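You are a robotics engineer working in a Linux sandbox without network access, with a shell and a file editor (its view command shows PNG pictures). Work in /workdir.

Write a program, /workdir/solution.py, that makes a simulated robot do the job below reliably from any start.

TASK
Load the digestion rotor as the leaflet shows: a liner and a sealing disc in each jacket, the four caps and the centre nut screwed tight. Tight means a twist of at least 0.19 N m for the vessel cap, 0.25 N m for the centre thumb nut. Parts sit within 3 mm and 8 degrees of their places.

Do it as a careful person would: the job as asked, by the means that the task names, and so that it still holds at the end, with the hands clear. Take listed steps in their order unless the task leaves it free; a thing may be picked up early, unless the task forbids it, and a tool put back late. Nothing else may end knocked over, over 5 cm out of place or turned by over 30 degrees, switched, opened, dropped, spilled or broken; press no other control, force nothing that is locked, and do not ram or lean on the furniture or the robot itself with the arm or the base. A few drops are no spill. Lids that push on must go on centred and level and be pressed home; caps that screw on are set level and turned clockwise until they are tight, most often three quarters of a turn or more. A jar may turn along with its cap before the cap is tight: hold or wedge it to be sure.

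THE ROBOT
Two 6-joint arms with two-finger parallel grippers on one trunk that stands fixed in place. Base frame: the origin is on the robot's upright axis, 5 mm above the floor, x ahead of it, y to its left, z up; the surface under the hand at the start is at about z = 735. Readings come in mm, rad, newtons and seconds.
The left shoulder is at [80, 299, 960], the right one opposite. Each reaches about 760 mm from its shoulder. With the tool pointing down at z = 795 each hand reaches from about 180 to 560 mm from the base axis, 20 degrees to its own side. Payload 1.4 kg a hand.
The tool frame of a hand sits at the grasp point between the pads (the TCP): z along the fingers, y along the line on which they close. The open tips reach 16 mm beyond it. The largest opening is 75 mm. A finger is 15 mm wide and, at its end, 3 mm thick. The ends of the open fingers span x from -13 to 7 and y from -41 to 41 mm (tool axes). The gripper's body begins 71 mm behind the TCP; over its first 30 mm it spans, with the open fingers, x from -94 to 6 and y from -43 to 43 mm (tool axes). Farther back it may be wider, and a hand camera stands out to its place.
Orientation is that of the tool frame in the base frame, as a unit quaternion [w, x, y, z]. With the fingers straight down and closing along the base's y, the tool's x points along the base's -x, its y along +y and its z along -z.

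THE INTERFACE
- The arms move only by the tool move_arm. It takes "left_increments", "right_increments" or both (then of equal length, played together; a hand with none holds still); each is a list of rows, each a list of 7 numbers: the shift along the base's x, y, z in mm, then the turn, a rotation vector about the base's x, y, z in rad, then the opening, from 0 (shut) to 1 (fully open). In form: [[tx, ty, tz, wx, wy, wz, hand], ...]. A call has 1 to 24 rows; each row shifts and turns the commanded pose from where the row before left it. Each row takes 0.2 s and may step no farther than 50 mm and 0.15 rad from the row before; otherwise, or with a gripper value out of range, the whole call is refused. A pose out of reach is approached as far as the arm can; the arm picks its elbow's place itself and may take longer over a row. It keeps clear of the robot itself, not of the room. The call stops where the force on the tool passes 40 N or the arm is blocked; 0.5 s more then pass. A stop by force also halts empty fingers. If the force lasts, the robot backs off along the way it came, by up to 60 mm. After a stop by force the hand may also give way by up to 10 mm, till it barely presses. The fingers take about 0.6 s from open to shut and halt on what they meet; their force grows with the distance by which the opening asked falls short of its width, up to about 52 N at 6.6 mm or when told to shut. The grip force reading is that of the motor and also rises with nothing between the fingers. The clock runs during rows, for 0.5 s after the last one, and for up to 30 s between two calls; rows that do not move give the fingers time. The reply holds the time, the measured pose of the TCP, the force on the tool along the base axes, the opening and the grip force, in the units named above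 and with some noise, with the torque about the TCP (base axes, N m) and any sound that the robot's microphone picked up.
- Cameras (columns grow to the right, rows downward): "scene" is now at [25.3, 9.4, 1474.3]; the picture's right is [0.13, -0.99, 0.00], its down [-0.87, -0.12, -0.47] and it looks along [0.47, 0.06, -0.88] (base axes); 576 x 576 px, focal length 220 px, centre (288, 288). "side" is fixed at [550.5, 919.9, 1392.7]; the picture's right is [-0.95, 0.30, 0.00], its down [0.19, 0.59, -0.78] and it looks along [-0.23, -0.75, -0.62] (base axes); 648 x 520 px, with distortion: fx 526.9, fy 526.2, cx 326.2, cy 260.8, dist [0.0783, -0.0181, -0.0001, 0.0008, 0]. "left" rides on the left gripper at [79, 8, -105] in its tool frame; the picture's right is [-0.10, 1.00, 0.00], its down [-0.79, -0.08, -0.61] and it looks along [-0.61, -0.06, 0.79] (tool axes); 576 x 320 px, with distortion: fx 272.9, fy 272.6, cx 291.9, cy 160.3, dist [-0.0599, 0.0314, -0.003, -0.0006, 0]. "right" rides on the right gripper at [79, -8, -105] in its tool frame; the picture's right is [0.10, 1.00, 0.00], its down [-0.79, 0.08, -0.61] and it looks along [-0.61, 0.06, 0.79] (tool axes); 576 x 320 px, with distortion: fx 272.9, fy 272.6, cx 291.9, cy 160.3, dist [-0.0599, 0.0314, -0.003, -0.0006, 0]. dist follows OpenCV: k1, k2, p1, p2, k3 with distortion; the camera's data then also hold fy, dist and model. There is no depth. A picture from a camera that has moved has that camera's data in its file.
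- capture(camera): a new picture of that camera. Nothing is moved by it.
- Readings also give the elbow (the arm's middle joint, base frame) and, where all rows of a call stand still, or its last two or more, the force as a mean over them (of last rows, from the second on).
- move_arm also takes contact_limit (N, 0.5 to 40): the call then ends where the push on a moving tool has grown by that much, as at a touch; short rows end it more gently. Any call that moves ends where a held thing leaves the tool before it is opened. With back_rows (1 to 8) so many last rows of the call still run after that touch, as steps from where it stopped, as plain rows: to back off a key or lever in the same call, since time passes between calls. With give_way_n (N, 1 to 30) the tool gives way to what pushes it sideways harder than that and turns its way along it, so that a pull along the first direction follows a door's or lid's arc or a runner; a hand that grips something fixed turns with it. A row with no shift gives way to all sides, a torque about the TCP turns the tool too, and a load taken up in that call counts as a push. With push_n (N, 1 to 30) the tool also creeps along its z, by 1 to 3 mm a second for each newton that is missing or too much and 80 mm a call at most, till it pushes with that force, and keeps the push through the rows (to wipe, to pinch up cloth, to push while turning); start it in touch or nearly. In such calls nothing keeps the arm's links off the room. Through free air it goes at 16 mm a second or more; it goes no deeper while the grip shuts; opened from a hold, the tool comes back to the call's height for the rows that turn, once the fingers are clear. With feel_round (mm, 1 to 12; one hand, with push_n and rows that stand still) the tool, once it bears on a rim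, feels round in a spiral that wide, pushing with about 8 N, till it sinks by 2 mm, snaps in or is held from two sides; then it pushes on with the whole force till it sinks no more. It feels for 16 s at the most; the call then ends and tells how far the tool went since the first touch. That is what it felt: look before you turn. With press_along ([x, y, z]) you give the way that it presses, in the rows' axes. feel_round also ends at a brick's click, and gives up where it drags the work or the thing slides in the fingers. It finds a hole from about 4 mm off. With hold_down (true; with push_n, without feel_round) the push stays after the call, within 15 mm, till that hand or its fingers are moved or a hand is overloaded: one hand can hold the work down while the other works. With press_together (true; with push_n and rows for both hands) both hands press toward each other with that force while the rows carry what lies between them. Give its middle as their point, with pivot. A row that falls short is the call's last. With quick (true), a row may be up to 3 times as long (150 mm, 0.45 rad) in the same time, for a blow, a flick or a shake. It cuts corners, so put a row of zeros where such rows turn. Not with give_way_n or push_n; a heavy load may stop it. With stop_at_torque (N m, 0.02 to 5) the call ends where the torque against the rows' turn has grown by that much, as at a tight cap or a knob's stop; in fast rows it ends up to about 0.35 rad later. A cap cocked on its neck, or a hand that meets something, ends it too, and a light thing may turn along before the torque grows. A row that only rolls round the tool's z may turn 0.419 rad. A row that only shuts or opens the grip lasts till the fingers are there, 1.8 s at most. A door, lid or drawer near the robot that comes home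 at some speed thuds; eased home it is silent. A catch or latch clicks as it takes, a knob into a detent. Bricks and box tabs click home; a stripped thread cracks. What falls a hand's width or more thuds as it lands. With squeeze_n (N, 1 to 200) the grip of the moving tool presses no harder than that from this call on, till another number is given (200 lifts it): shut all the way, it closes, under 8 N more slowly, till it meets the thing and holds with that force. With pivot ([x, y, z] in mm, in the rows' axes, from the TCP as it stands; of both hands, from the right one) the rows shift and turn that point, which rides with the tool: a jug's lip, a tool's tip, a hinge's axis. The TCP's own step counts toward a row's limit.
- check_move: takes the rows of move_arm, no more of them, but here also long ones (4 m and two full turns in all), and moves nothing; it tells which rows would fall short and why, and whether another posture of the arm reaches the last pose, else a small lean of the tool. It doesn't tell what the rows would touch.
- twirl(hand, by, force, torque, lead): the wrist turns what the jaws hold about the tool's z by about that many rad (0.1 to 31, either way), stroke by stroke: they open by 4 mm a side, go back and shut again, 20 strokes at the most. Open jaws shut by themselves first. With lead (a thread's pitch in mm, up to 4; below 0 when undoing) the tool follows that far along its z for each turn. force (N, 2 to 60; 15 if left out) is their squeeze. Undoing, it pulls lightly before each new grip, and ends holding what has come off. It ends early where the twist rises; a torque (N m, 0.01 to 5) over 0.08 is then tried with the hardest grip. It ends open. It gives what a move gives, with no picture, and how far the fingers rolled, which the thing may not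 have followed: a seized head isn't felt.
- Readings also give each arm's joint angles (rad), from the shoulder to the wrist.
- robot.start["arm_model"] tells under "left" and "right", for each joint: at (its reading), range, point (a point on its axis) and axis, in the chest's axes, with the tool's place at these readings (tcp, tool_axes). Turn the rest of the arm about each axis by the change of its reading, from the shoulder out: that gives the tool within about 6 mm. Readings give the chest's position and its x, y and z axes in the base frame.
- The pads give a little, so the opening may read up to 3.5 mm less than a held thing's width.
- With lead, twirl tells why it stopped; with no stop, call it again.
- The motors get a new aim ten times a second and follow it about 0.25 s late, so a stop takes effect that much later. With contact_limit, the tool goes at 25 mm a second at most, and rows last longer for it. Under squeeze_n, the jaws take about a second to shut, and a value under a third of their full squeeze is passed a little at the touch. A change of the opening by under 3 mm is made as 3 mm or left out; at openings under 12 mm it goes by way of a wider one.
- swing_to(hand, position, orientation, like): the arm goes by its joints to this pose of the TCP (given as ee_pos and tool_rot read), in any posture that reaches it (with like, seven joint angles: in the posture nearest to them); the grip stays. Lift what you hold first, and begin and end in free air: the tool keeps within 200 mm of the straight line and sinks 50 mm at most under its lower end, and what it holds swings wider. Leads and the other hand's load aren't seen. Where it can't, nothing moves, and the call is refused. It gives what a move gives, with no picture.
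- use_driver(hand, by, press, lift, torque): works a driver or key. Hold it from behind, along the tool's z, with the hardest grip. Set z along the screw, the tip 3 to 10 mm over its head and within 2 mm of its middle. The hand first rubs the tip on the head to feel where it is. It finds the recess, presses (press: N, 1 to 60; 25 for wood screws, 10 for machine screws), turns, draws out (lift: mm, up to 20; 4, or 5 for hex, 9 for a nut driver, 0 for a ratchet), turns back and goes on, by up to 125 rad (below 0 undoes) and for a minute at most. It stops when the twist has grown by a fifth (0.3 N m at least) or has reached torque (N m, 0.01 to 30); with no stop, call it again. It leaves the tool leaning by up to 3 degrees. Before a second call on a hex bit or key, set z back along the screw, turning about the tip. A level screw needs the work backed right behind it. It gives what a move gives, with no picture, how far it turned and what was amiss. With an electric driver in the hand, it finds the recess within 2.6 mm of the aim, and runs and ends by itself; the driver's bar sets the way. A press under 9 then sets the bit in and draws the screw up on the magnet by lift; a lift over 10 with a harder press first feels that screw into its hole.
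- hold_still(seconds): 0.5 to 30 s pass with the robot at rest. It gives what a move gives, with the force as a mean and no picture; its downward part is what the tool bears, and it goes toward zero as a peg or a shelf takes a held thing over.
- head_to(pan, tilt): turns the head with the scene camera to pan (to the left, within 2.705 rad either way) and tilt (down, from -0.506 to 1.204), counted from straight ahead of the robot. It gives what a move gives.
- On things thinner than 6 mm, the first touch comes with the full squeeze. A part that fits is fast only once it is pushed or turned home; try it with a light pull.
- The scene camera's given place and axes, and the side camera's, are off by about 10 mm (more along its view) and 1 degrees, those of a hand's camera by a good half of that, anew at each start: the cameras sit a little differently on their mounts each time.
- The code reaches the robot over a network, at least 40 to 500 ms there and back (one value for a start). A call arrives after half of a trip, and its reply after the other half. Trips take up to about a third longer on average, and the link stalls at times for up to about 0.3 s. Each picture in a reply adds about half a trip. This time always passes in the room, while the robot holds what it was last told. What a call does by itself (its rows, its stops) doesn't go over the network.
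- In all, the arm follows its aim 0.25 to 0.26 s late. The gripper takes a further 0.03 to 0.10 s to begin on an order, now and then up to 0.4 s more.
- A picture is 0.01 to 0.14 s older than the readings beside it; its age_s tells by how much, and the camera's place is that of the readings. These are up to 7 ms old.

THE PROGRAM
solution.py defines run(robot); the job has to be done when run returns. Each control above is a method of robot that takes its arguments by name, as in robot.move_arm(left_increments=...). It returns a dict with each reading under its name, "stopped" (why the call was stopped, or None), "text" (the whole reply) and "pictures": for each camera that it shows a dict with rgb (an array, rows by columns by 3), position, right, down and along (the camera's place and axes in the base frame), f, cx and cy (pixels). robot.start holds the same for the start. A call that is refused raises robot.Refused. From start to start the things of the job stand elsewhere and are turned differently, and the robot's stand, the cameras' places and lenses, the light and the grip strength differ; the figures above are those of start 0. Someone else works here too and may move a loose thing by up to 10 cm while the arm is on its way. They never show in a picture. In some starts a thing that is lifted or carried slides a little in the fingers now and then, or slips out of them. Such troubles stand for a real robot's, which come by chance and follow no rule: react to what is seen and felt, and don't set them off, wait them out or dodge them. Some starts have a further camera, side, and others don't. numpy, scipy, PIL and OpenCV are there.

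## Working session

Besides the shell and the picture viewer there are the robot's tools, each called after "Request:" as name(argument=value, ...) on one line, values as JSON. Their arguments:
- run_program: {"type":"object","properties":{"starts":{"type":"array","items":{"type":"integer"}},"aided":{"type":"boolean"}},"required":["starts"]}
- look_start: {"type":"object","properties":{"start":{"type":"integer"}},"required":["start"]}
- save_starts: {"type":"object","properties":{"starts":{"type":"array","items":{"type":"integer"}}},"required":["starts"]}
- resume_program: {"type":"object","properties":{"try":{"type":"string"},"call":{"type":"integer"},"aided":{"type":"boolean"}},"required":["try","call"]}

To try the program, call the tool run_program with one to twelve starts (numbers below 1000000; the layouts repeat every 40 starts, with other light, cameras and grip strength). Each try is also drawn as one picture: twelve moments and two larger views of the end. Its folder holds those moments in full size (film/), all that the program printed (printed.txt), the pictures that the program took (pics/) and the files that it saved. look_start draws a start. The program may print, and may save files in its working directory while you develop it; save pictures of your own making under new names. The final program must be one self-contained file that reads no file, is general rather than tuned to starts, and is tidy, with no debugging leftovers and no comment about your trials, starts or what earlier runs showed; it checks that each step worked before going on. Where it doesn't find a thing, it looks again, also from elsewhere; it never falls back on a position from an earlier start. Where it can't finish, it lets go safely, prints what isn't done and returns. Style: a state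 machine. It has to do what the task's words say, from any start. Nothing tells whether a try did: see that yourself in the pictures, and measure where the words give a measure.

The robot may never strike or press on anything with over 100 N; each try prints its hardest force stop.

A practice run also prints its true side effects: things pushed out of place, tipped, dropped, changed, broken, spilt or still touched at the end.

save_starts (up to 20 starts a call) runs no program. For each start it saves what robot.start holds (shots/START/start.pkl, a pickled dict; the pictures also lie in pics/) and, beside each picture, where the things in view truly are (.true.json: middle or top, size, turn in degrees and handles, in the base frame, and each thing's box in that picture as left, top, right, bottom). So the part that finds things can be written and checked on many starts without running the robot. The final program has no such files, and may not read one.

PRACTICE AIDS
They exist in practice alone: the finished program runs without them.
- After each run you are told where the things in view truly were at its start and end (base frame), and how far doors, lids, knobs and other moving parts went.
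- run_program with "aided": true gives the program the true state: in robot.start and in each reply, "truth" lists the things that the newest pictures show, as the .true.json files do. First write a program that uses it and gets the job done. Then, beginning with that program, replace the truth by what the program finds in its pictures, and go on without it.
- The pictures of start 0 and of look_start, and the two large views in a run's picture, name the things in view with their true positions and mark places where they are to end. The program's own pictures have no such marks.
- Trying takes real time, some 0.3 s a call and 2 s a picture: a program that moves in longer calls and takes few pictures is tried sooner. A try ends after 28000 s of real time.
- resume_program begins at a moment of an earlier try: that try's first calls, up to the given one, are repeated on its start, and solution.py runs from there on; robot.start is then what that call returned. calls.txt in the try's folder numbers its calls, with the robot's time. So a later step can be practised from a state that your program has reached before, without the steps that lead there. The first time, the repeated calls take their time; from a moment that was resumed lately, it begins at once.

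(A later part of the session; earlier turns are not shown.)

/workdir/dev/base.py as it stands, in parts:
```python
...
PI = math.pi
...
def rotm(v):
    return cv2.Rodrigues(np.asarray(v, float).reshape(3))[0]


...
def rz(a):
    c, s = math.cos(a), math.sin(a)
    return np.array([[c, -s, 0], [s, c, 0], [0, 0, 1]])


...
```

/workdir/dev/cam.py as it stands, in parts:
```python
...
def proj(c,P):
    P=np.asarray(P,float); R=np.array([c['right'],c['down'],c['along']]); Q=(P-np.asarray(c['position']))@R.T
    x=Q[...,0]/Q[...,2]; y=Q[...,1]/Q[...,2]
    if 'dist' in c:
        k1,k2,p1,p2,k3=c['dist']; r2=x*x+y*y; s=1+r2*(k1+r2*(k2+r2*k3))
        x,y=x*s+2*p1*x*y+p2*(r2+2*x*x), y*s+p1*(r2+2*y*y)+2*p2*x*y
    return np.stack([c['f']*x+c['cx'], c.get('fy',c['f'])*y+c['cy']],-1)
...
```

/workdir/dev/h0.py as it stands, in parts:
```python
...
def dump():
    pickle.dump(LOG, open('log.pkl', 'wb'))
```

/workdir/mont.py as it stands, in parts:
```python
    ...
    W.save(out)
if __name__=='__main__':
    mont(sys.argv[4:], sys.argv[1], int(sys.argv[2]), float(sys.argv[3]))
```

View /workdir/v/a.png

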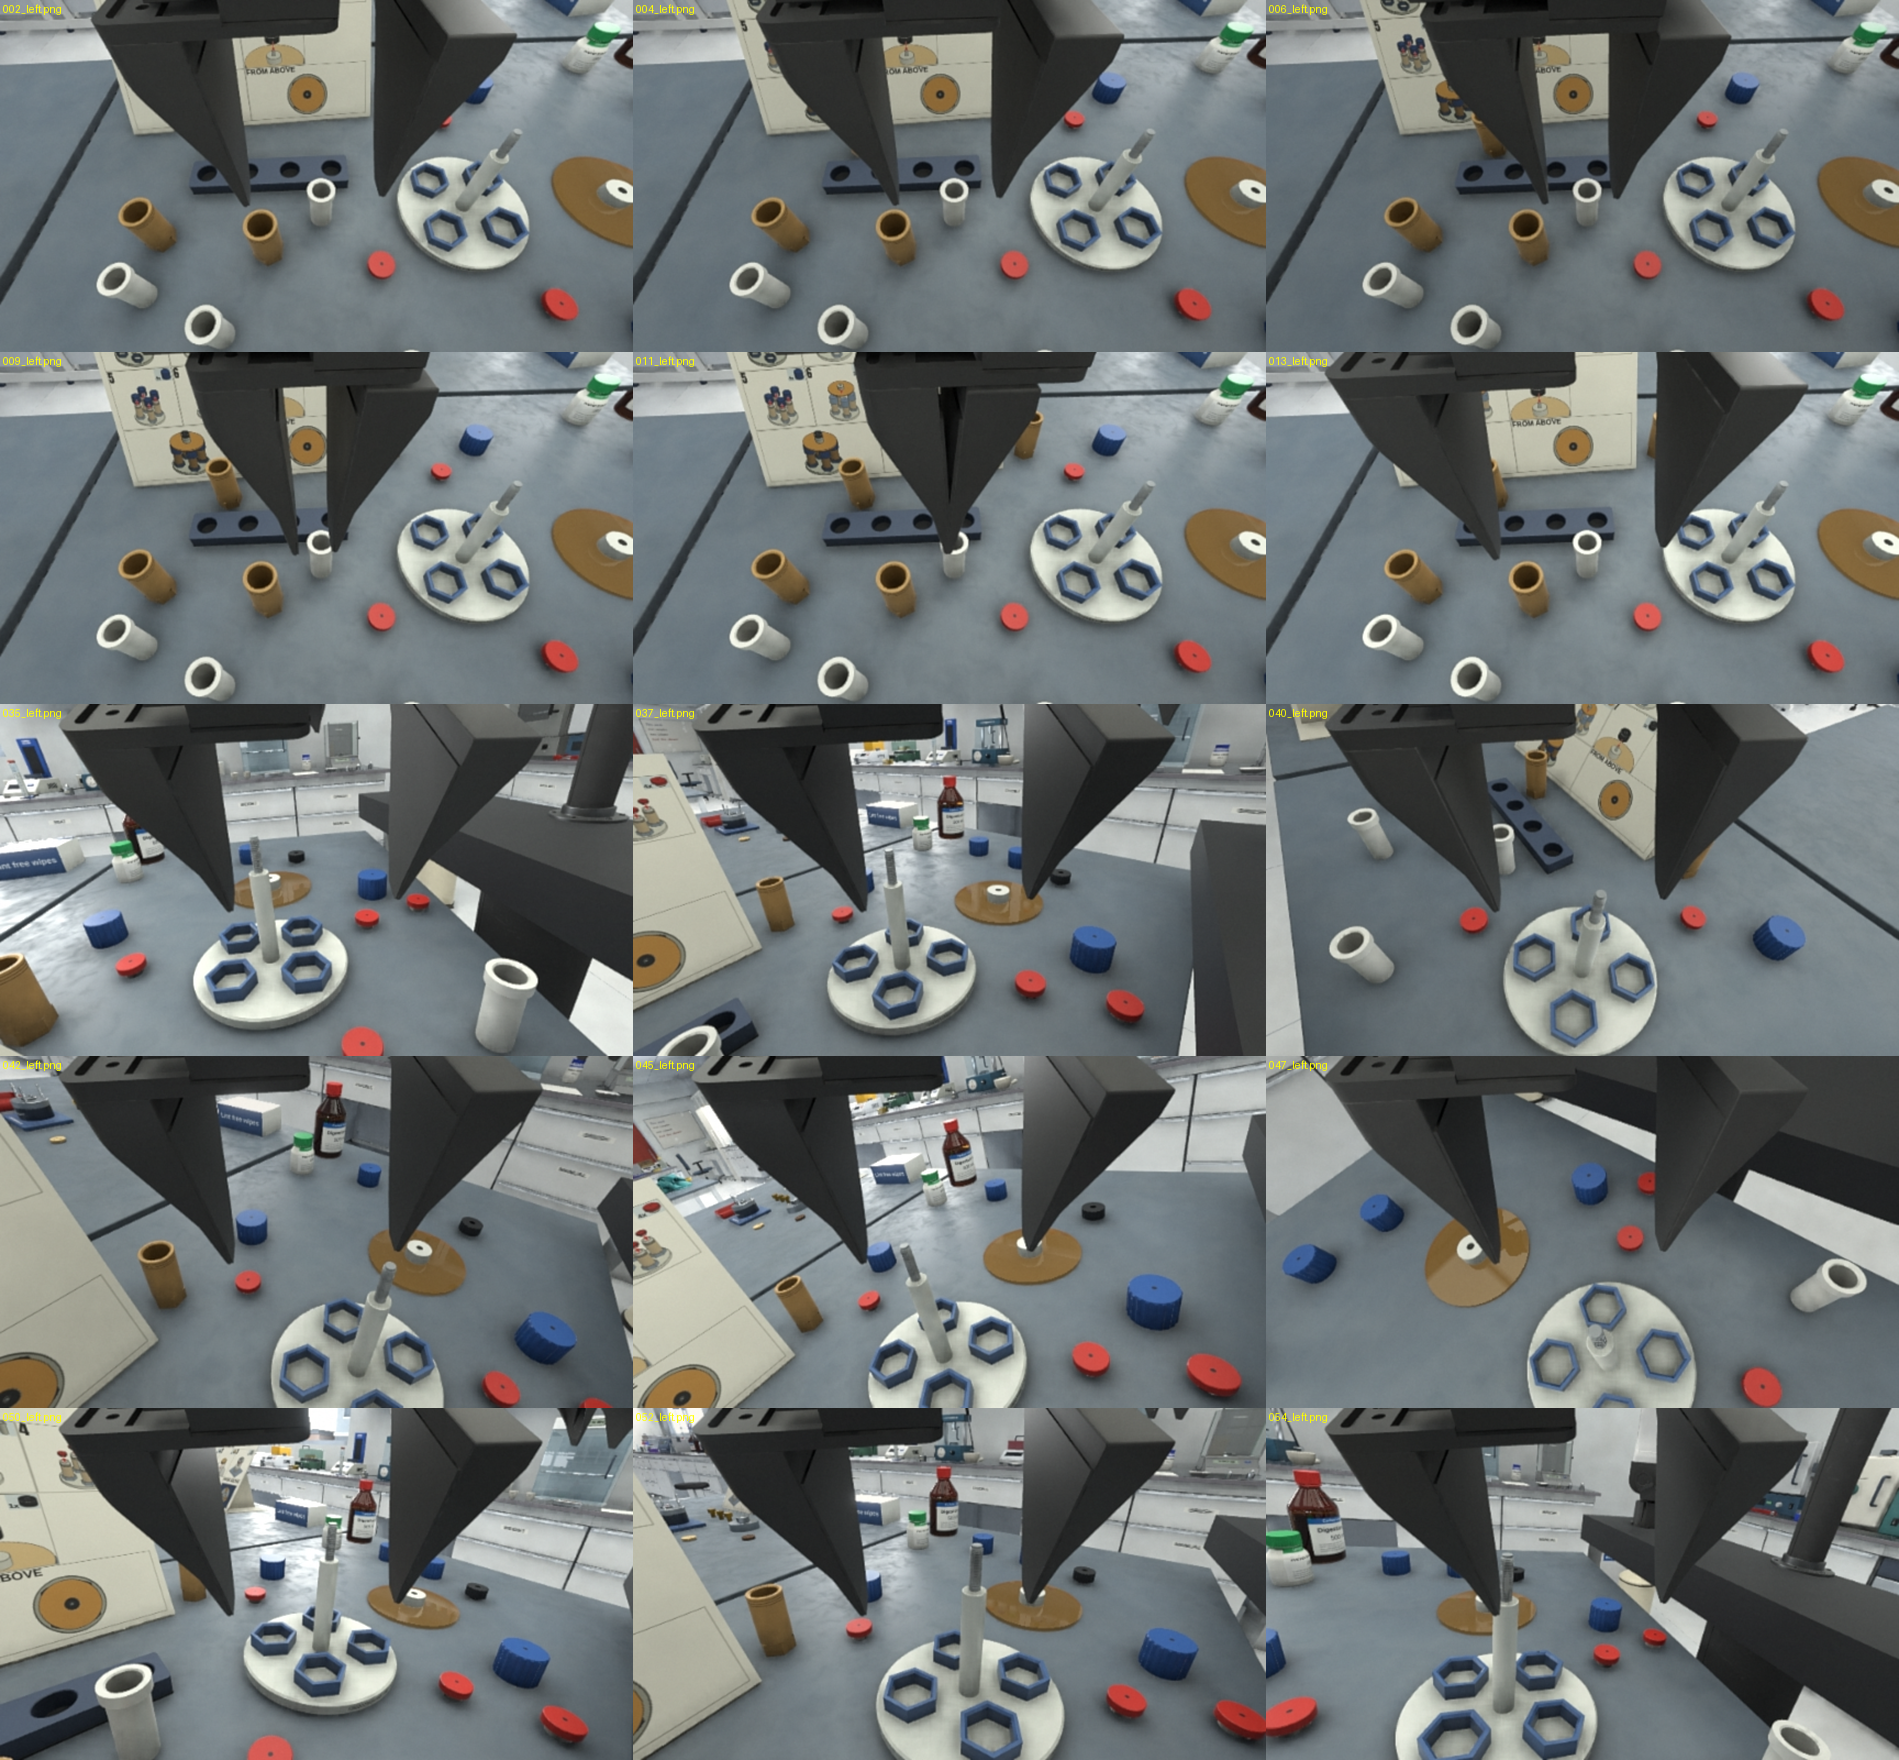

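View /workdir/v/b.png

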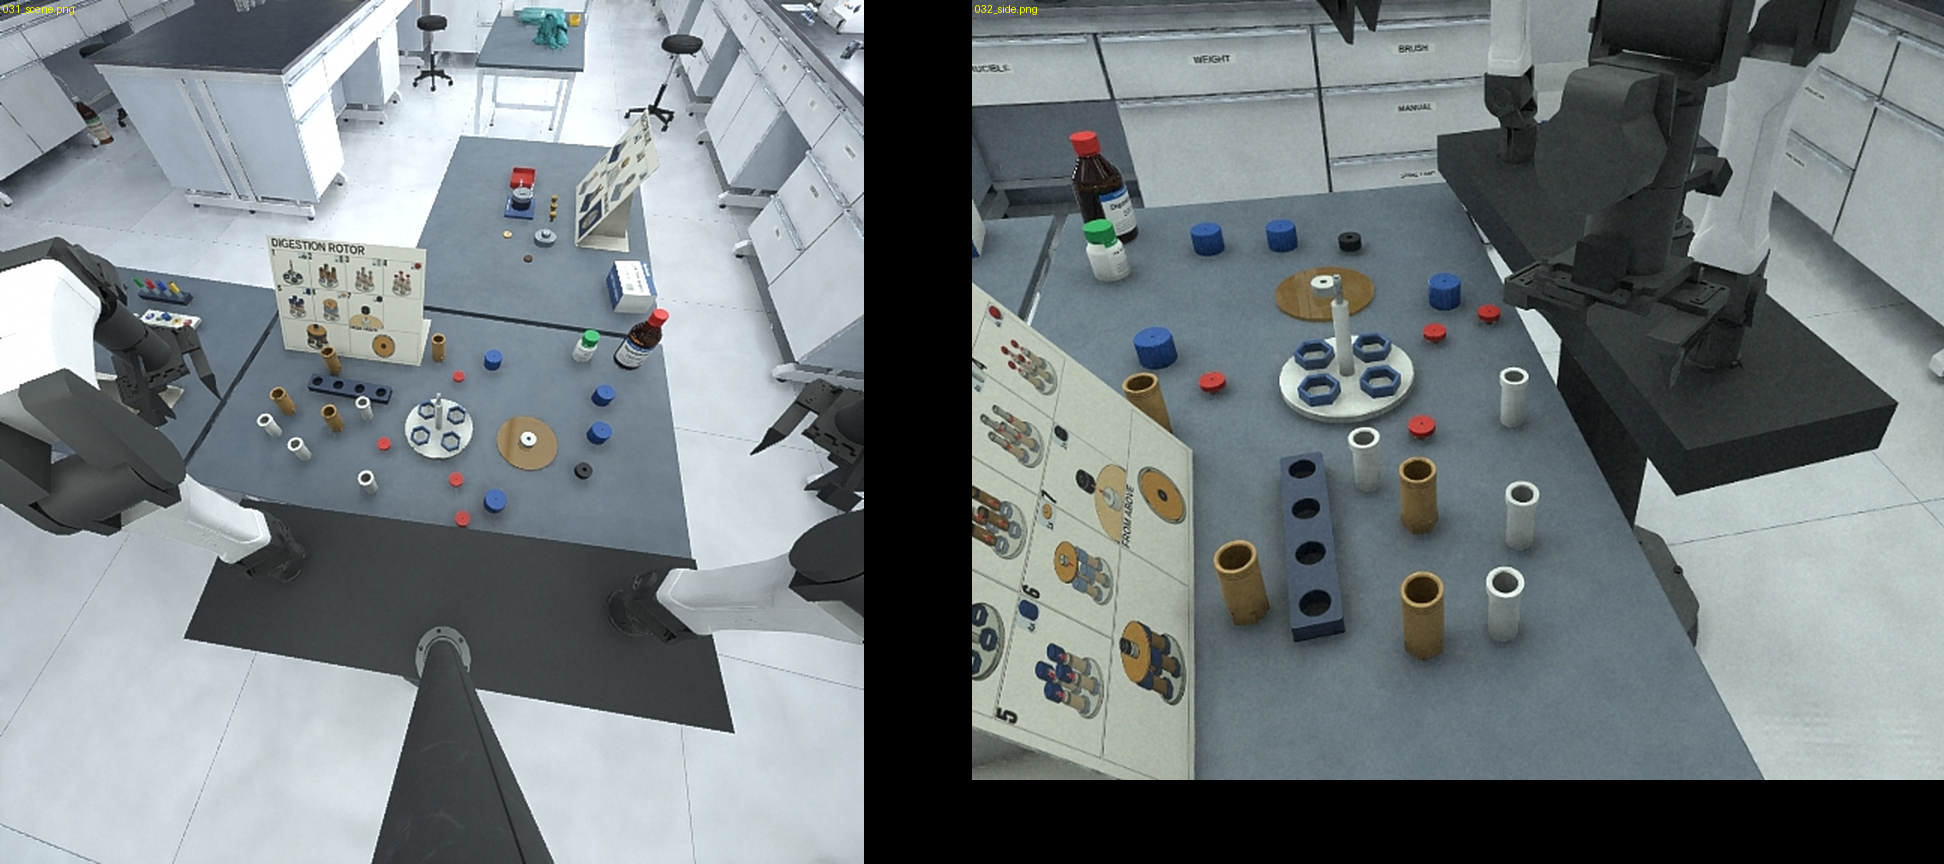

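```bash
cd /workdir; cat > dev/vis0.py <<'E'
from base import *
from scipy.optimize import least_squares

class Cam:
    def __init__(s, pic, R=None, t=None):
        s.pic = pic
        s.rgb = pic['rgb'].astype(np.float32)
        s.f = np.array([pic['f'], pic.get('fy', pic['f'])]); s.c = np.array([pic['cx'], pic['cy']]) - 0.5
        s.dist = np.array(pic.get('dist', np.zeros(5)), float)
        s.R = Rot.from_matrix(np.array([pic['right'], pic['down'], pic['along']]).T).as_matrix() if R is None else R
        s.t = np.array(pic['position'], float) if t is None else t
    def proj(s, P, R=None, t=None):
        Q = (P - (s.t if t is None else t)) @ (s.R if R is None else R)
        z = np.maximum(Q[..., 2], 1e-3); x = np.clip(Q[..., 0] / z, -3, 3); y = np.clip(Q[..., 1] / z, -3, 3)
        k1, k2, p1, p2, k3 = s.dist; r2 = x * x + y * y; g = 1 + r2 * (k1 + r2 * (k2 + r2 * k3))
        return np.stack([x * g + 2 * p1 * x * y + p2 * (r2 + 2 * x * x), y * g + p1 * (r2 + 2 * y * y) + 2 * p2 * x * y], -1) * s.f + s.c
    def rays(s, uv):
        K = np.array([[s.f[0], 0, s.c[0]], [0, s.f[1], s.c[1]], [0, 0, 1]])
        n = cv2.undistortPoints(np.asarray(uv, float).reshape(-1, 1, 2), K, s.dist).reshape(-1, 2)
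        d = np.c_[n, np.ones(len(n))] @ s.R.T
        return d / np.linalg.norm(d, axis=1)[:, None]
    def sample(s, uv, img=None):
        uv = uv.astype(np.float32)
        return cv2.remap(s.rgb if img is None else img, uv[..., 0], uv[..., 1], cv2.INTER_CUBIC, borderMode=cv2.BORDER_REPLICATE)
    def inside(s, uv, m=3):
        h, w = s.rgb.shape[:2]
        return (uv[..., 0] > m) & (uv[..., 0] < w - 1 - m) & (uv[..., 1] > m) & (uv[..., 1] < h - 1 - m)

# colours: top, side, bore
COL = {'bench': [(100, 112, 122)] * 3, 'white': [(200, 205, 200), (150, 153, 150), (90, 92, 90)], 'ochre': [(170, 130, 75), (120, 85, 40), (60, 42, 15)],
       'red': [(200, 65, 62), (130, 30, 30), (80, 30, 30)], 'blue': [(70, 100, 160), (30, 55, 100), (20, 35, 65)], 'navy': [(70, 95, 135), (38, 58, 90), (28, 42, 65)],
       'black': [(55, 57, 57), (25, 27, 27), (5, 5, 5)], 'steel': [(170, 172, 170), (120, 123, 122), (0, 0, 0)]}
MATS = list(COL); PAL = np.array([COL[m] for m in MATS], float).reshape(-1, 3)
HEXN = np.array([[math.cos(a), math.sin(a)] for a in np.arange(3) * PI / 3])

def span(o, d, r, hexa):
    if hexa:
        on = HEXN @ o[:2]; dn = d[:, :2] @ HEXN.T; dn = np.where(np.abs(dn) < 1e-9, 1e-9, dn)
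        a, b = (-r - on) / dn, (r - on) / dn
        return np.minimum(a, b).max(1), np.maximum(a, b).min(1)
    A = d[:, 0] ** 2 + d[:, 1] ** 2 + 1e-12; B = d[:, :2] @ o[:2]; D = B * B - A * (o[:2] @ o[:2] - r * r)
    q = np.sqrt(np.maximum(D, 0))
    return np.where(D > 0, (-B - q) / A, np.inf), np.where(D > 0, (-B + q) / A, -np.inf)

class Solid:
    def __init__(s, mat, r, z0, z1, bore=0.0, hexa=False, at=(0, 0)):
        s.mat, s.r, s.z0, s.z1, s.bore, s.hexa, s.at = MATS.index(mat), r, z0, z1, bore, hexa, np.array([at[0], at[1], 0.0])
    def hit(s, o, d):
        o = o - s.at
        dz = np.where(np.abs(d[:, 2]) < 1e-9, 1e-9, d[:, 2]); a, b = (s.z0 - o[2]) / dz, (s.z1 - o[2]) / dz
        za, zb = np.minimum(a, b), np.maximum(a, b)
        ra, rb = span(o, d, s.r, s.hexa)
        t = np.maximum(za, ra); face = (ra > za).astype(int)
        if s.bore:
            ba, bb = span(o, d, s.bore, s.hexa); inb = (ba < t) & (t < bb)
            t = np.where(inb, bb, t); face[inb] = 2
        return np.where((t < np.minimum(zb, rb)) & (t > 0), t, np.inf), face + 3 * s.mat
    def edges(s, o, step=None):
        P, T = [], []
        rings = [(s.r, s.z0), (s.r, s.z1)] + ([(s.bore, s.z1), (s.bore, s.z0)] if s.bore else [])
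        nz = s.nz if hasattr(s, 'nz') else 8
        zs = s.z0 + (s.z1 - s.z0) * (np.arange(nz) + .5) / nz
        if s.hexa:
            a = np.repeat(np.arange(6) * PI / 3, 4); u = np.tile([-.36, -.12, .12, .36], 6)
            side = np.arange(6) * PI / 3 + PI / 6; rs = s.r / math.cos(PI / 6)
        else:
            n = 72 if s.r > 40 else 28 if s.r > 11 else 12
            a = np.arange(n) * 2 * PI / n; u = 0 * a
            v = o - s.at; w = math.acos(min(1, s.r / max(1e-6, math.hypot(v[0], v[1]))))
            side = math.atan2(v[1], v[0]) + np.array([-w, w]); rs = s.r
        rad = np.c_[np.cos(a), np.sin(a), 0 * a]; tan = np.c_[-np.sin(a), np.cos(a), 0 * a]
        for r, z in rings:
            P.append(r * (rad + u[:, None] * tan) + [0, 0, z]); T.append(tan)
        for b in side:
            P.append(np.c_[np.full(nz, rs * math.cos(b)), np.full(nz, rs * math.sin(b)), zs]); T.append(np.tile([0, 0, 1.], (nz, 1)))
        return np.vstack(P) + s.at, np.vstack(T)

class Thing:
    def __init__(s, kind, solids, p, R=np.eye(3)):
        s.kind, s.solids, s.p, s.R = kind, solids, np.array(p, float), R
    def edges(s, eye):
        o = (eye - s.p) @ s.R; E = [k.edges(o) for k in s.solids]
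        return np.vstack([e[0] for e in E]) @ s.R.T + s.p, np.vstack([e[1] for e in E]) @ s.R.T

def cast(things, eye, d):
    best = np.full(len(d), np.inf); lab = np.zeros(len(d), int)
    for th in things:
        o = (eye - th.p) @ th.R; dl = d @ th.R
        for k in th.solids:
            t, f = k.hit(o, dl); m = t < best; best[m] = t[m]; lab[m] = f[m]
    return best, lab

def find_edges(cam, things, scene, reach, mask=None):
    E = [t.edges(cam.t) for t in things]
    P = np.vstack([e[0] for e in E]); T = np.vstack([e[1] for e in E]); own = np.concatenate([np.full(len(e[0]), i) for i, e in enumerate(E)])
    uv = cam.proj(P); idx = np.flatnonzero(cam.inside(uv, 4))
    if mask is not None: idx = idx[~mask[uv[idx, 1].round().astype(int), uv[idx, 0].round().astype(int)]]
    P, T, uv = P[idx], T[idx], uv[idx]
    tg = cam.proj(P + 0.2 * T) - uv; n = np.c_[tg[:, 1], -tg[:, 0]]; n /= np.linalg.norm(n, axis=1)[:, None] + 1e-12
    offs = np.array([-2.5, -0.4, 0.4, 2.5])
    t, lab = cast(scene, cam.t, cam.rays((uv[:, None] + offs[:, None] * n[:, None]).reshape(-1, 2)))
    t = t.reshape(-1, 4); lab = lab.reshape(-1, 4); dist = np.linalg.norm(P - cam.t, axis=1)
    want = PAL[lab[:, 2]] - PAL[lab[:, 1]]; wn = np.linalg.norm(want, axis=1)
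    ok = (lab[:, 0] == lab[:, 1]) & (lab[:, 2] == lab[:, 3]) & (wn > 35) & (t[:, 1:3].min(1) > dist - 9) & (t[:, 1:3].max(1) > dist - 2)
    idx, uv, n, want, wn, lab = idx[ok], uv[ok], n[ok], want[ok], wn[ok], lab[ok]
    if not len(idx): return idx, uv, n, lab, own[idx]
    s = np.arange(-reach - 1.5, reach + 1.51, 0.5); tg = np.c_[-n[:, 1], n[:, 0]]
    prof = sum(cam.sample(uv[:, None] + s[:, None] * n[:, None] + k * tg[:, None]) for k in (-1, 0, 1)) / 3
    g = prof[:, 4:] - prof[:, :-4]; s = s[2:-2]
    along = np.einsum('nkc,nc->nk', g, want / wn[:, None]); mag = np.linalg.norm(g, axis=2)
    peak = (along[:, 1:-1] >= along[:, 2:]) & (along[:, 1:-1] > along[:, :-2]) & (along[:, 1:-1] > 0.7 * mag[:, 1:-1]) & (along[:, 1:-1] > np.maximum(8, 0.15 * wn[:, None]))
    sc = np.where(peak, np.minimum(along[:, 1:-1], wn[:, None]) * np.exp(-0.5 * (s[1:-1] / reach) ** 2), 0)
    j = sc.argmax(1) + 1; r = np.arange(len(j)); good = sc.max(1) > 0
    a, b, c = along[r, j - 1], along[r, j], along[r, j + 1]
    off = s[j] + 0.25 * (a - c) / np.minimum(a - 2 * b + c, -1e-6)
    return idx[good], (uv + off[:, None] * n)[good], n[good], lab[good], own[idx[good]]

G0 = dict(pr=85, ph=12, sr=23, sb=19, sh=24, sx=38, qr=9.5, qh=118, tr=5, th=158, jr=18, jb=14.5, jf=17.5, jfh=14, jn=18.7, jnh=70,
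          lr=14, lb=11.5, lf=17, lfh=62, dr=16.5, dh=12, dp=11, cr=24, hr=76, hh=4, ur=18, ub=5.5, nr=20, nh=20, nb=5)
def shapes(g):
    return {'rotor': [Solid('white', g['pr'], 0, g['ph'])] + [Solid('navy', g['sr'], g['ph'], g['sh'], g['sb'], True, (a * g['sx'], b * g['sx'])) for a in (1, -1) for b in (1, -1)] +
                     [Solid('white', g['qr'], g['ph'], g['qh']), Solid('steel', g['tr'], g['qh'], g['th'])],
            'jacket': [Solid('ochre', g['jf'], 0, g['jfh'], 0, True), Solid('ochre', g['jr'], g['jfh'], g['jnh'], g['jb']), Solid('ochre', g['jn'], g['jnh'], 80, g['jb'])],
            'liner': [Solid('white', g['lr'], 0, g['lfh'], g['lb']), Solid('white', g['lf'], g['lfh'], 72, g['lb'])],
            'disc': [Solid('red', g['dp'], 0, g['dh']), Solid('red', g['dr'], g['dh'], 18)],
            'cap': [Solid('blue', g['cr'], 0, 38)],
            'shield': [Solid('ochre', g['hr'], 0, g['hh']), Solid('white', g['ur'], g['hh'], 24, g['ub'])],
            'nut': [Solid('black', g['nr'], 0, g['nh'], g['nb'])]}

def draw(cam, things, found=None, sc=3, allv=False):
    im = cv2.resize(cam.pic['rgb'], None, fx=sc, fy=sc, interpolation=cv2.INTER_CUBIC)
    P = np.vstack([t.edges(cam.t)[0] for t in things]); d = P - cam.t; L = np.linalg.norm(d, axis=1)
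    t, _ = cast(things, cam.t, d / L[:, None])
    for u in cam.proj(P[t > L - 2]):
        cv2.circle(im, tuple(int(round((v + .5) * sc * 16 - 8)) for v in np.clip(u, -50, 2000)), 16, (0, 255, 0), -1, cv2.LINE_AA, 4)
    if found is not None:
        for u in found: cv2.circle(im, tuple(int(round((v + .5) * sc * 16 - 8)) for v in u), 12, (255, 0, 255), -1, cv2.LINE_AA, 4)
    return im
E
cat > dev/fit1.py <<'E'
from vis0 import *
import pickle, json
from PIL import Image
np.set_printoptions(precision=2, suppress=True, linewidth=200)
LOG = pickle.load(open('../runs/006_start0/log.pkl', 'rb'))
tr = json.load(open('../shots/0/pics/000_scene.true.json'))['things']
S = shapes(G0)
things = [Thing('rotor', S['rotor'], [425, 45, 735], rz(PI/2-0.03))] + [Thing(t['name'].split()[-1], S[t['name'].split()[-1]], t['centre'][:2] + [735], rz(np.radians(t['yaw']))) for t in tr]
pics = [l for l in LOG if l['tag'] == 'rotor']
ims = [draw(Cam(pics[i]['pic']), things, sc=1.6) for i in (0, 1, 2, 5, 27, 28)]
Image.fromarray(np.vstack([np.hstack(ims[i:i+2]) for i in (0,2,4)])[::-1, ::-1]).save('../v/a.png')
E
cd dev; python3 fit1.py
```

```text
(no output)
```

View /workdir/v/a.png

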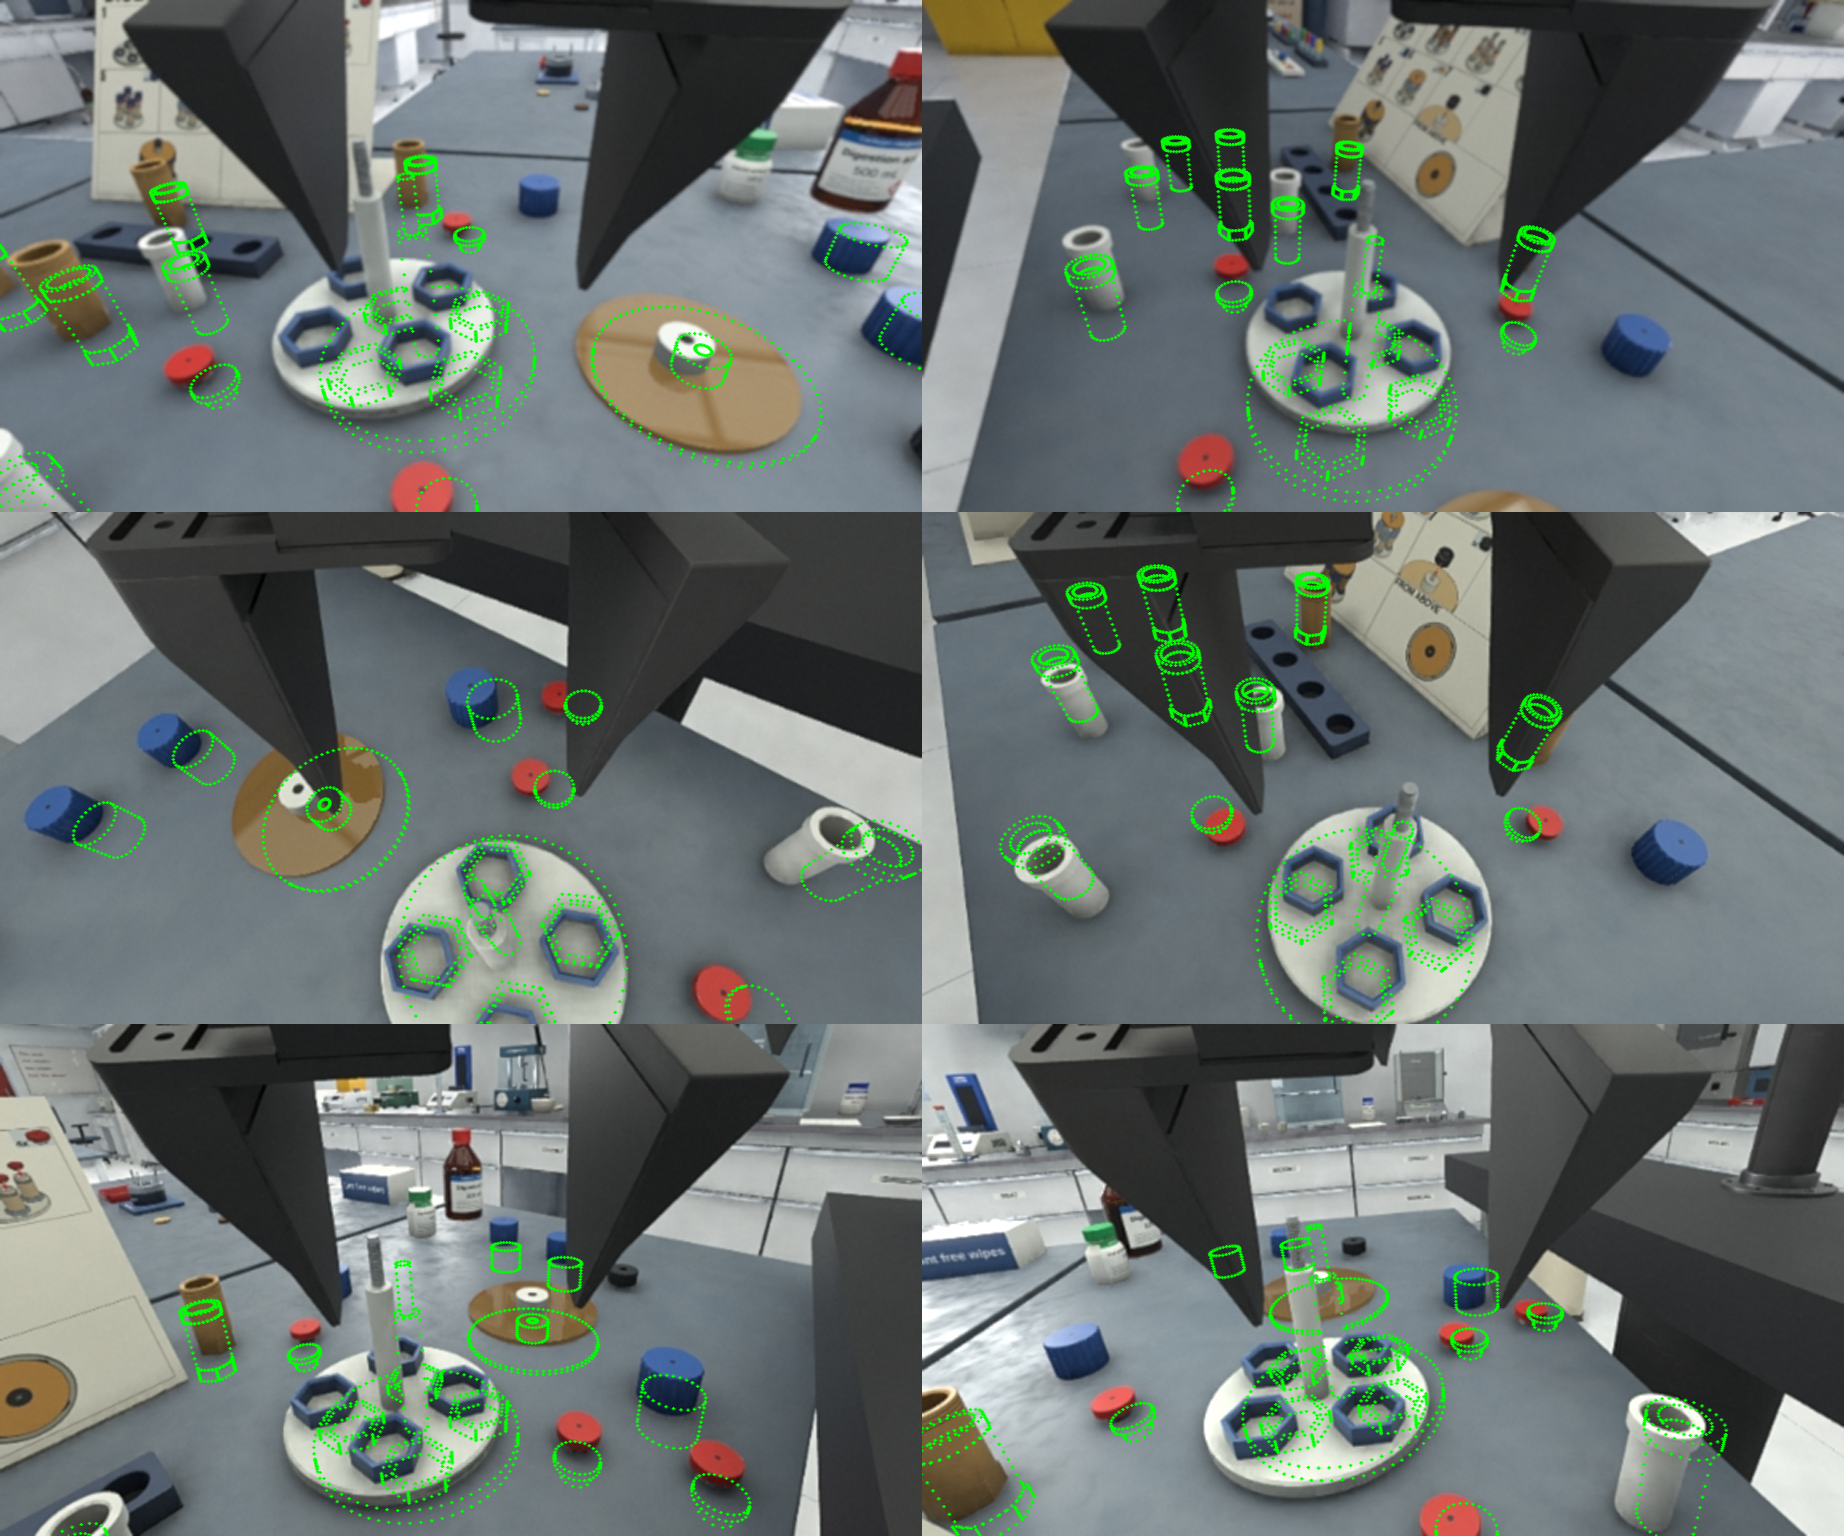

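```bash
cd /workdir/dev; cat > fit2.py <<'E'
from vis0 import *
import pickle, json, sys
from PIL import Image
np.set_printoptions(precision=2, suppress=True, linewidth=200)
LOG = pickle.load(open('../runs/006_start0/log.pkl', 'rb'))
tr = json.load(open('../shots/0/pics/000_scene.true.json'))['things']
pics = [l for l in LOG if l['tag'] == 'rotor']
kinds = ['rotor'] + [t['name'].split()[-1] for t in tr]
X0 = np.array([[440, 48, PI/2-0.03]] + [t['centre'][:2] + [np.radians(t['yaw'])] for t in tr])
def world(g, X):
    S = shapes(g); return [Thing(k, S[k], [x[0], x[1], 735], rz(x[2])) for k, x in zip(kinds, X)]
masks = {}
for side in ('left', 'right'):
    st = np.array([l['pic']['rgb'].mean(2) for l in pics if l['cam'] == side]); m = np.percentile(st, 75, 0) < 68
    masks[side] = cv2.dilate(m.astype(np.uint8), np.ones((9, 9))) > 0
def coarse(cam, things, mask):
    im = cam.rgb; s = im.sum(2) + 20; r, g, b = (im[..., i] / s for i in range(3))
    L = {'red': (r - g > .2), 'ochre': (r - b > .12) & (r - g < .2), 'blue': b - r > .17, 'white': (im.min(2) > 140)}
    V, U = np.mgrid[0:320:2, 0:576:2]; uv = np.c_[U.ravel(), V.ravel()]
    _, lab = cast(things, cam.t, cam.rays(uv)); lab = lab.reshape(V.shape) // 3
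    best = None
    for roll in np.radians([-4, -2, 0, 2, 4]):
        sc = 0
        for m in L:
            T = np.isin(lab, [MATS.index(m)] + ([MATS.index('navy')] if m == 'blue' else [])).astype(np.float32)
            T = cv2.warpAffine(T, cv2.getRotationMatrix2D((146, 80), np.degrees(roll), 1), T.shape[::-1])
            I = np.pad(np.where(mask, 0.3, L[m])[::2, ::2].astype(np.float32), 20, constant_values=0.3)
            sc = sc + cv2.matchTemplate(I, T, cv2.TM_CCORR) / np.sqrt(T.sum() + 30)
        j = np.unravel_index(sc.argmax(), sc.shape)
        if best is None or sc[j] > best[0]: best = (sc[j], roll, (j[1] - 20) * 2, (j[0] - 20) * 2)
    _, roll, dx, dy = best
    cam.R = cam.R @ rotm([dy / 300, -dx / 330, roll])
def refine(cam, things, mask, reaches):
    for reach in reaches:
        idx, uv, n, lab, own = find_edges(cam, things, things, reach, mask)
        P = np.vstack([t.edges(cam.t)[0] for t in things])[idx]
        f = lambda x: np.r_[((cam.proj(P, cam.R @ rotm(x[:3]), cam.t + x[3:]) - uv) * n).sum(1), x[3:] / 10]
        r = least_squares(f, np.zeros(6), loss='cauchy', f_scale=reach / 4, x_scale=[.003] * 3 + [1] * 3)
        cam.R = cam.R @ rotm(r.x[:3]); cam.t = cam.t + r.x[3:]
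    return idx, uv, n, r.fun[:-3]
if __name__ == '__main__':
    g = dict(G0); X = X0.copy(); cams = [Cam(l['pic']) for l in pics]
    things = world(g, X)
    for c, l in zip(cams, pics):
        coarse(c, things, masks[l['cam']]); coarse(c, things, masks[l['cam']])
    keys = [k for k in g if k[0] != 'n']
    for it, reaches in enumerate([(10, 7), (7, 5), (6, 4), (4,), (3,), (2,), (2,), (2,)]):
        things = world(g, X); obs = [refine(c, things, masks[l['cam']], reaches) for c, l in zip(cams, pics)]
        npar = len(keys) + X.size
        pert = [world({**g, k: g[k] + .01}, X) for k in keys]
        for a in range(3):
            Y = X.copy(); Y[:, a] += .01 if a < 2 else 1e-4; pert.append(world(g, Y))
        H = np.zeros((npar, npar)); b = np.zeros(npar)
        for c, (idx, uv, n, res) in zip(cams, obs):
            E = [t.edges(c.t)[0] for t in things]; own = np.concatenate([np.full(len(e), i) for i, e in enumerate(E)])[idx]; P = np.vstack(E)[idx]
            f = lambda P, R=None, t=None: ((c.proj(P, R, t) - uv) * n).sum(1)
            r0 = f(P); D = [(f(np.vstack([t.edges(c.t)[0] for t in w])[idx]) - r0) / .01 for w in pert]
            J = np.zeros((len(idx), npar)); J[:, :len(keys)] = np.array(D[:len(keys)]).T
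            for a in range(3): J[np.arange(len(idx)), len(keys) + 3 * own + a] = D[len(keys) + a] * (100 if a == 2 else 1)
            Jc = np.array([(f(P, c.R @ rotm(e * 1e-5)) - r0) / 1e-5 for e in np.eye(3)] + [(f(P, None, c.t + e * .01) - r0) / .01 for e in np.eye(3)]).T
            w = 1 / np.sqrt(1 + (r0 / (reaches[-1] / 3)) ** 2); J *= w[:, None]; Jc *= w[:, None]
            J -= Jc @ np.linalg.lstsq(Jc, J, rcond=None)[0]
            H += J.T @ J; b += J.T @ (r0 * w)
        pw = np.zeros(X.shape); pw[1:] = [300, 300, 1e6]; pw = np.r_[np.zeros(len(keys)), pw.ravel()]
        dx = -np.linalg.solve(H + np.diag(pw + .1), b + pw * np.r_[np.zeros(len(keys)), (X - X0).ravel()])
        for k, v in zip(keys, dx): g[k] += v
        X += dx[len(keys):].reshape(X.shape)
        print(it, 'med', np.median(np.abs(np.concatenate([o[3] for o in obs]))), sum(len(o[0]) for o in obs), X[0], flush=True)
    print({k: round(float(v), 2) for k, v in g.items()}); print((X - X0).T); print([(len(o[0]), round(float(np.median(np.abs(o[3]))), 2)) for o in obs])
    pickle.dump((g, X, [(c.R, c.t) for c in cams]), open('ba0.pkl', 'wb'))
    ims = [draw(cams[i], things, obs[i][1], sc=3) for i in (0, 28)]
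    Image.fromarray(np.vstack(ims)[::-1, ::-1]).save('../v/a.png')
E
time python3 fit2.py
```

```text
0 med 0.5175097137077792 29099 [440.64  50.18   1.54]
1 med 0.3341675122348606 28431 [440.9   51.64   1.53]
2 med 0.30050631785242043 27378 [441.01  52.59   1.53]
3 med 0.29028555671607176 27120 [441.08  53.51   1.53]
4 med 0.26569824204366654 26040 [441.11  54.02   1.53]
5 med 0.24209318535227825 24940 [441.1   54.24   1.53]
6 med 0.24135244299704842 24920 [441.08  54.5    1.54]
7 med 0.23946078130781512 24939 [441.04  54.78   1.54]
{'pr': 85.73, 'ph': 7.96, 'sr': 22.08, 'sb': 19.96, 'sh': 21.72, 'sx': 39.61, 'qr': 10.66, 'qh': 117.9, 'tr': 4.03, 'th': 158.44, 'jr': 18.2, 'jb': 14.06, 'jf': 17.0, 'jfh': 18.76, 'jn': 18.72, 'jnh': 68.41, 'lr': 14.09, 'lb': 11.13, 'lf': 17.21, 'lfh': 62.41, 'dr': 16.37, 'dh': 10.77, 'dp': 11.0, 'cr': 23.68, 'hr': 75.88, 'hh': 5.9, 'ur': 19.08, 'ub': 4.73, 'nr': 20.0, 'nh': 20.0, 'nb': 5.0}
[[ 1.04 -0.05  0.07  0.08 -0.15  0.16 -0.2   0.06 -0.01  0.14  0.    0.11 -0.01 -0.11 -0.05  0.03 -0.05]
 [ 6.78 -0.02 -0.02 -0.15  0.09  0.02  0.07 -0.01  0.02 -0.05  0.09 -0.02  0.08  0.   -0.02 -0.03 -0.04]
 [-0.    0.    0.   -0.   -0.    0.    0.   -0.    0.    0.   -0.    0.   -0.   -0.    0.    0.    0.  ]]
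[(551, 0.3), (539, 0.23), (419, 0.23), (429, 0.21), (431, 0.21), (432, 0.2), (540, 0.31), (460, 0.25), (423, 0.45), (431, 0.31), (513, 0.25), (386, 0.15), (367, 0.18), (597, 0.3), (326, 0.25), (355, 0.21), (363, 0.15), (504, 0.18), (574, 0.28), (356, 0.21), (480, 0.28), (378, 0.36), (292, 0.36), (543, 0.25), (618, 0.23), (450, 0.22), (438, 0.24), (359, 0.23), (656, 0.23), (413, 0.23), (460, 0.26), (299, 0.19), (623, 0.24), (552, 0.22), (726, 0.24), (513, 0.27), (491, 0.23), (541, 0.24), (534, 0.28), (597, 0.24), (455, 0.23), (640, 0.21), (346, 0.26), (467, 0.25), (584, 0.24), (517, 0.22), (592, 0.25), (575, 0.24), (365, 0.27), (528, 0.25), (404, 0.19), (507, 0.22)]
real	1m40.774s
user	2m20.885s
sys	0m1.870s
```

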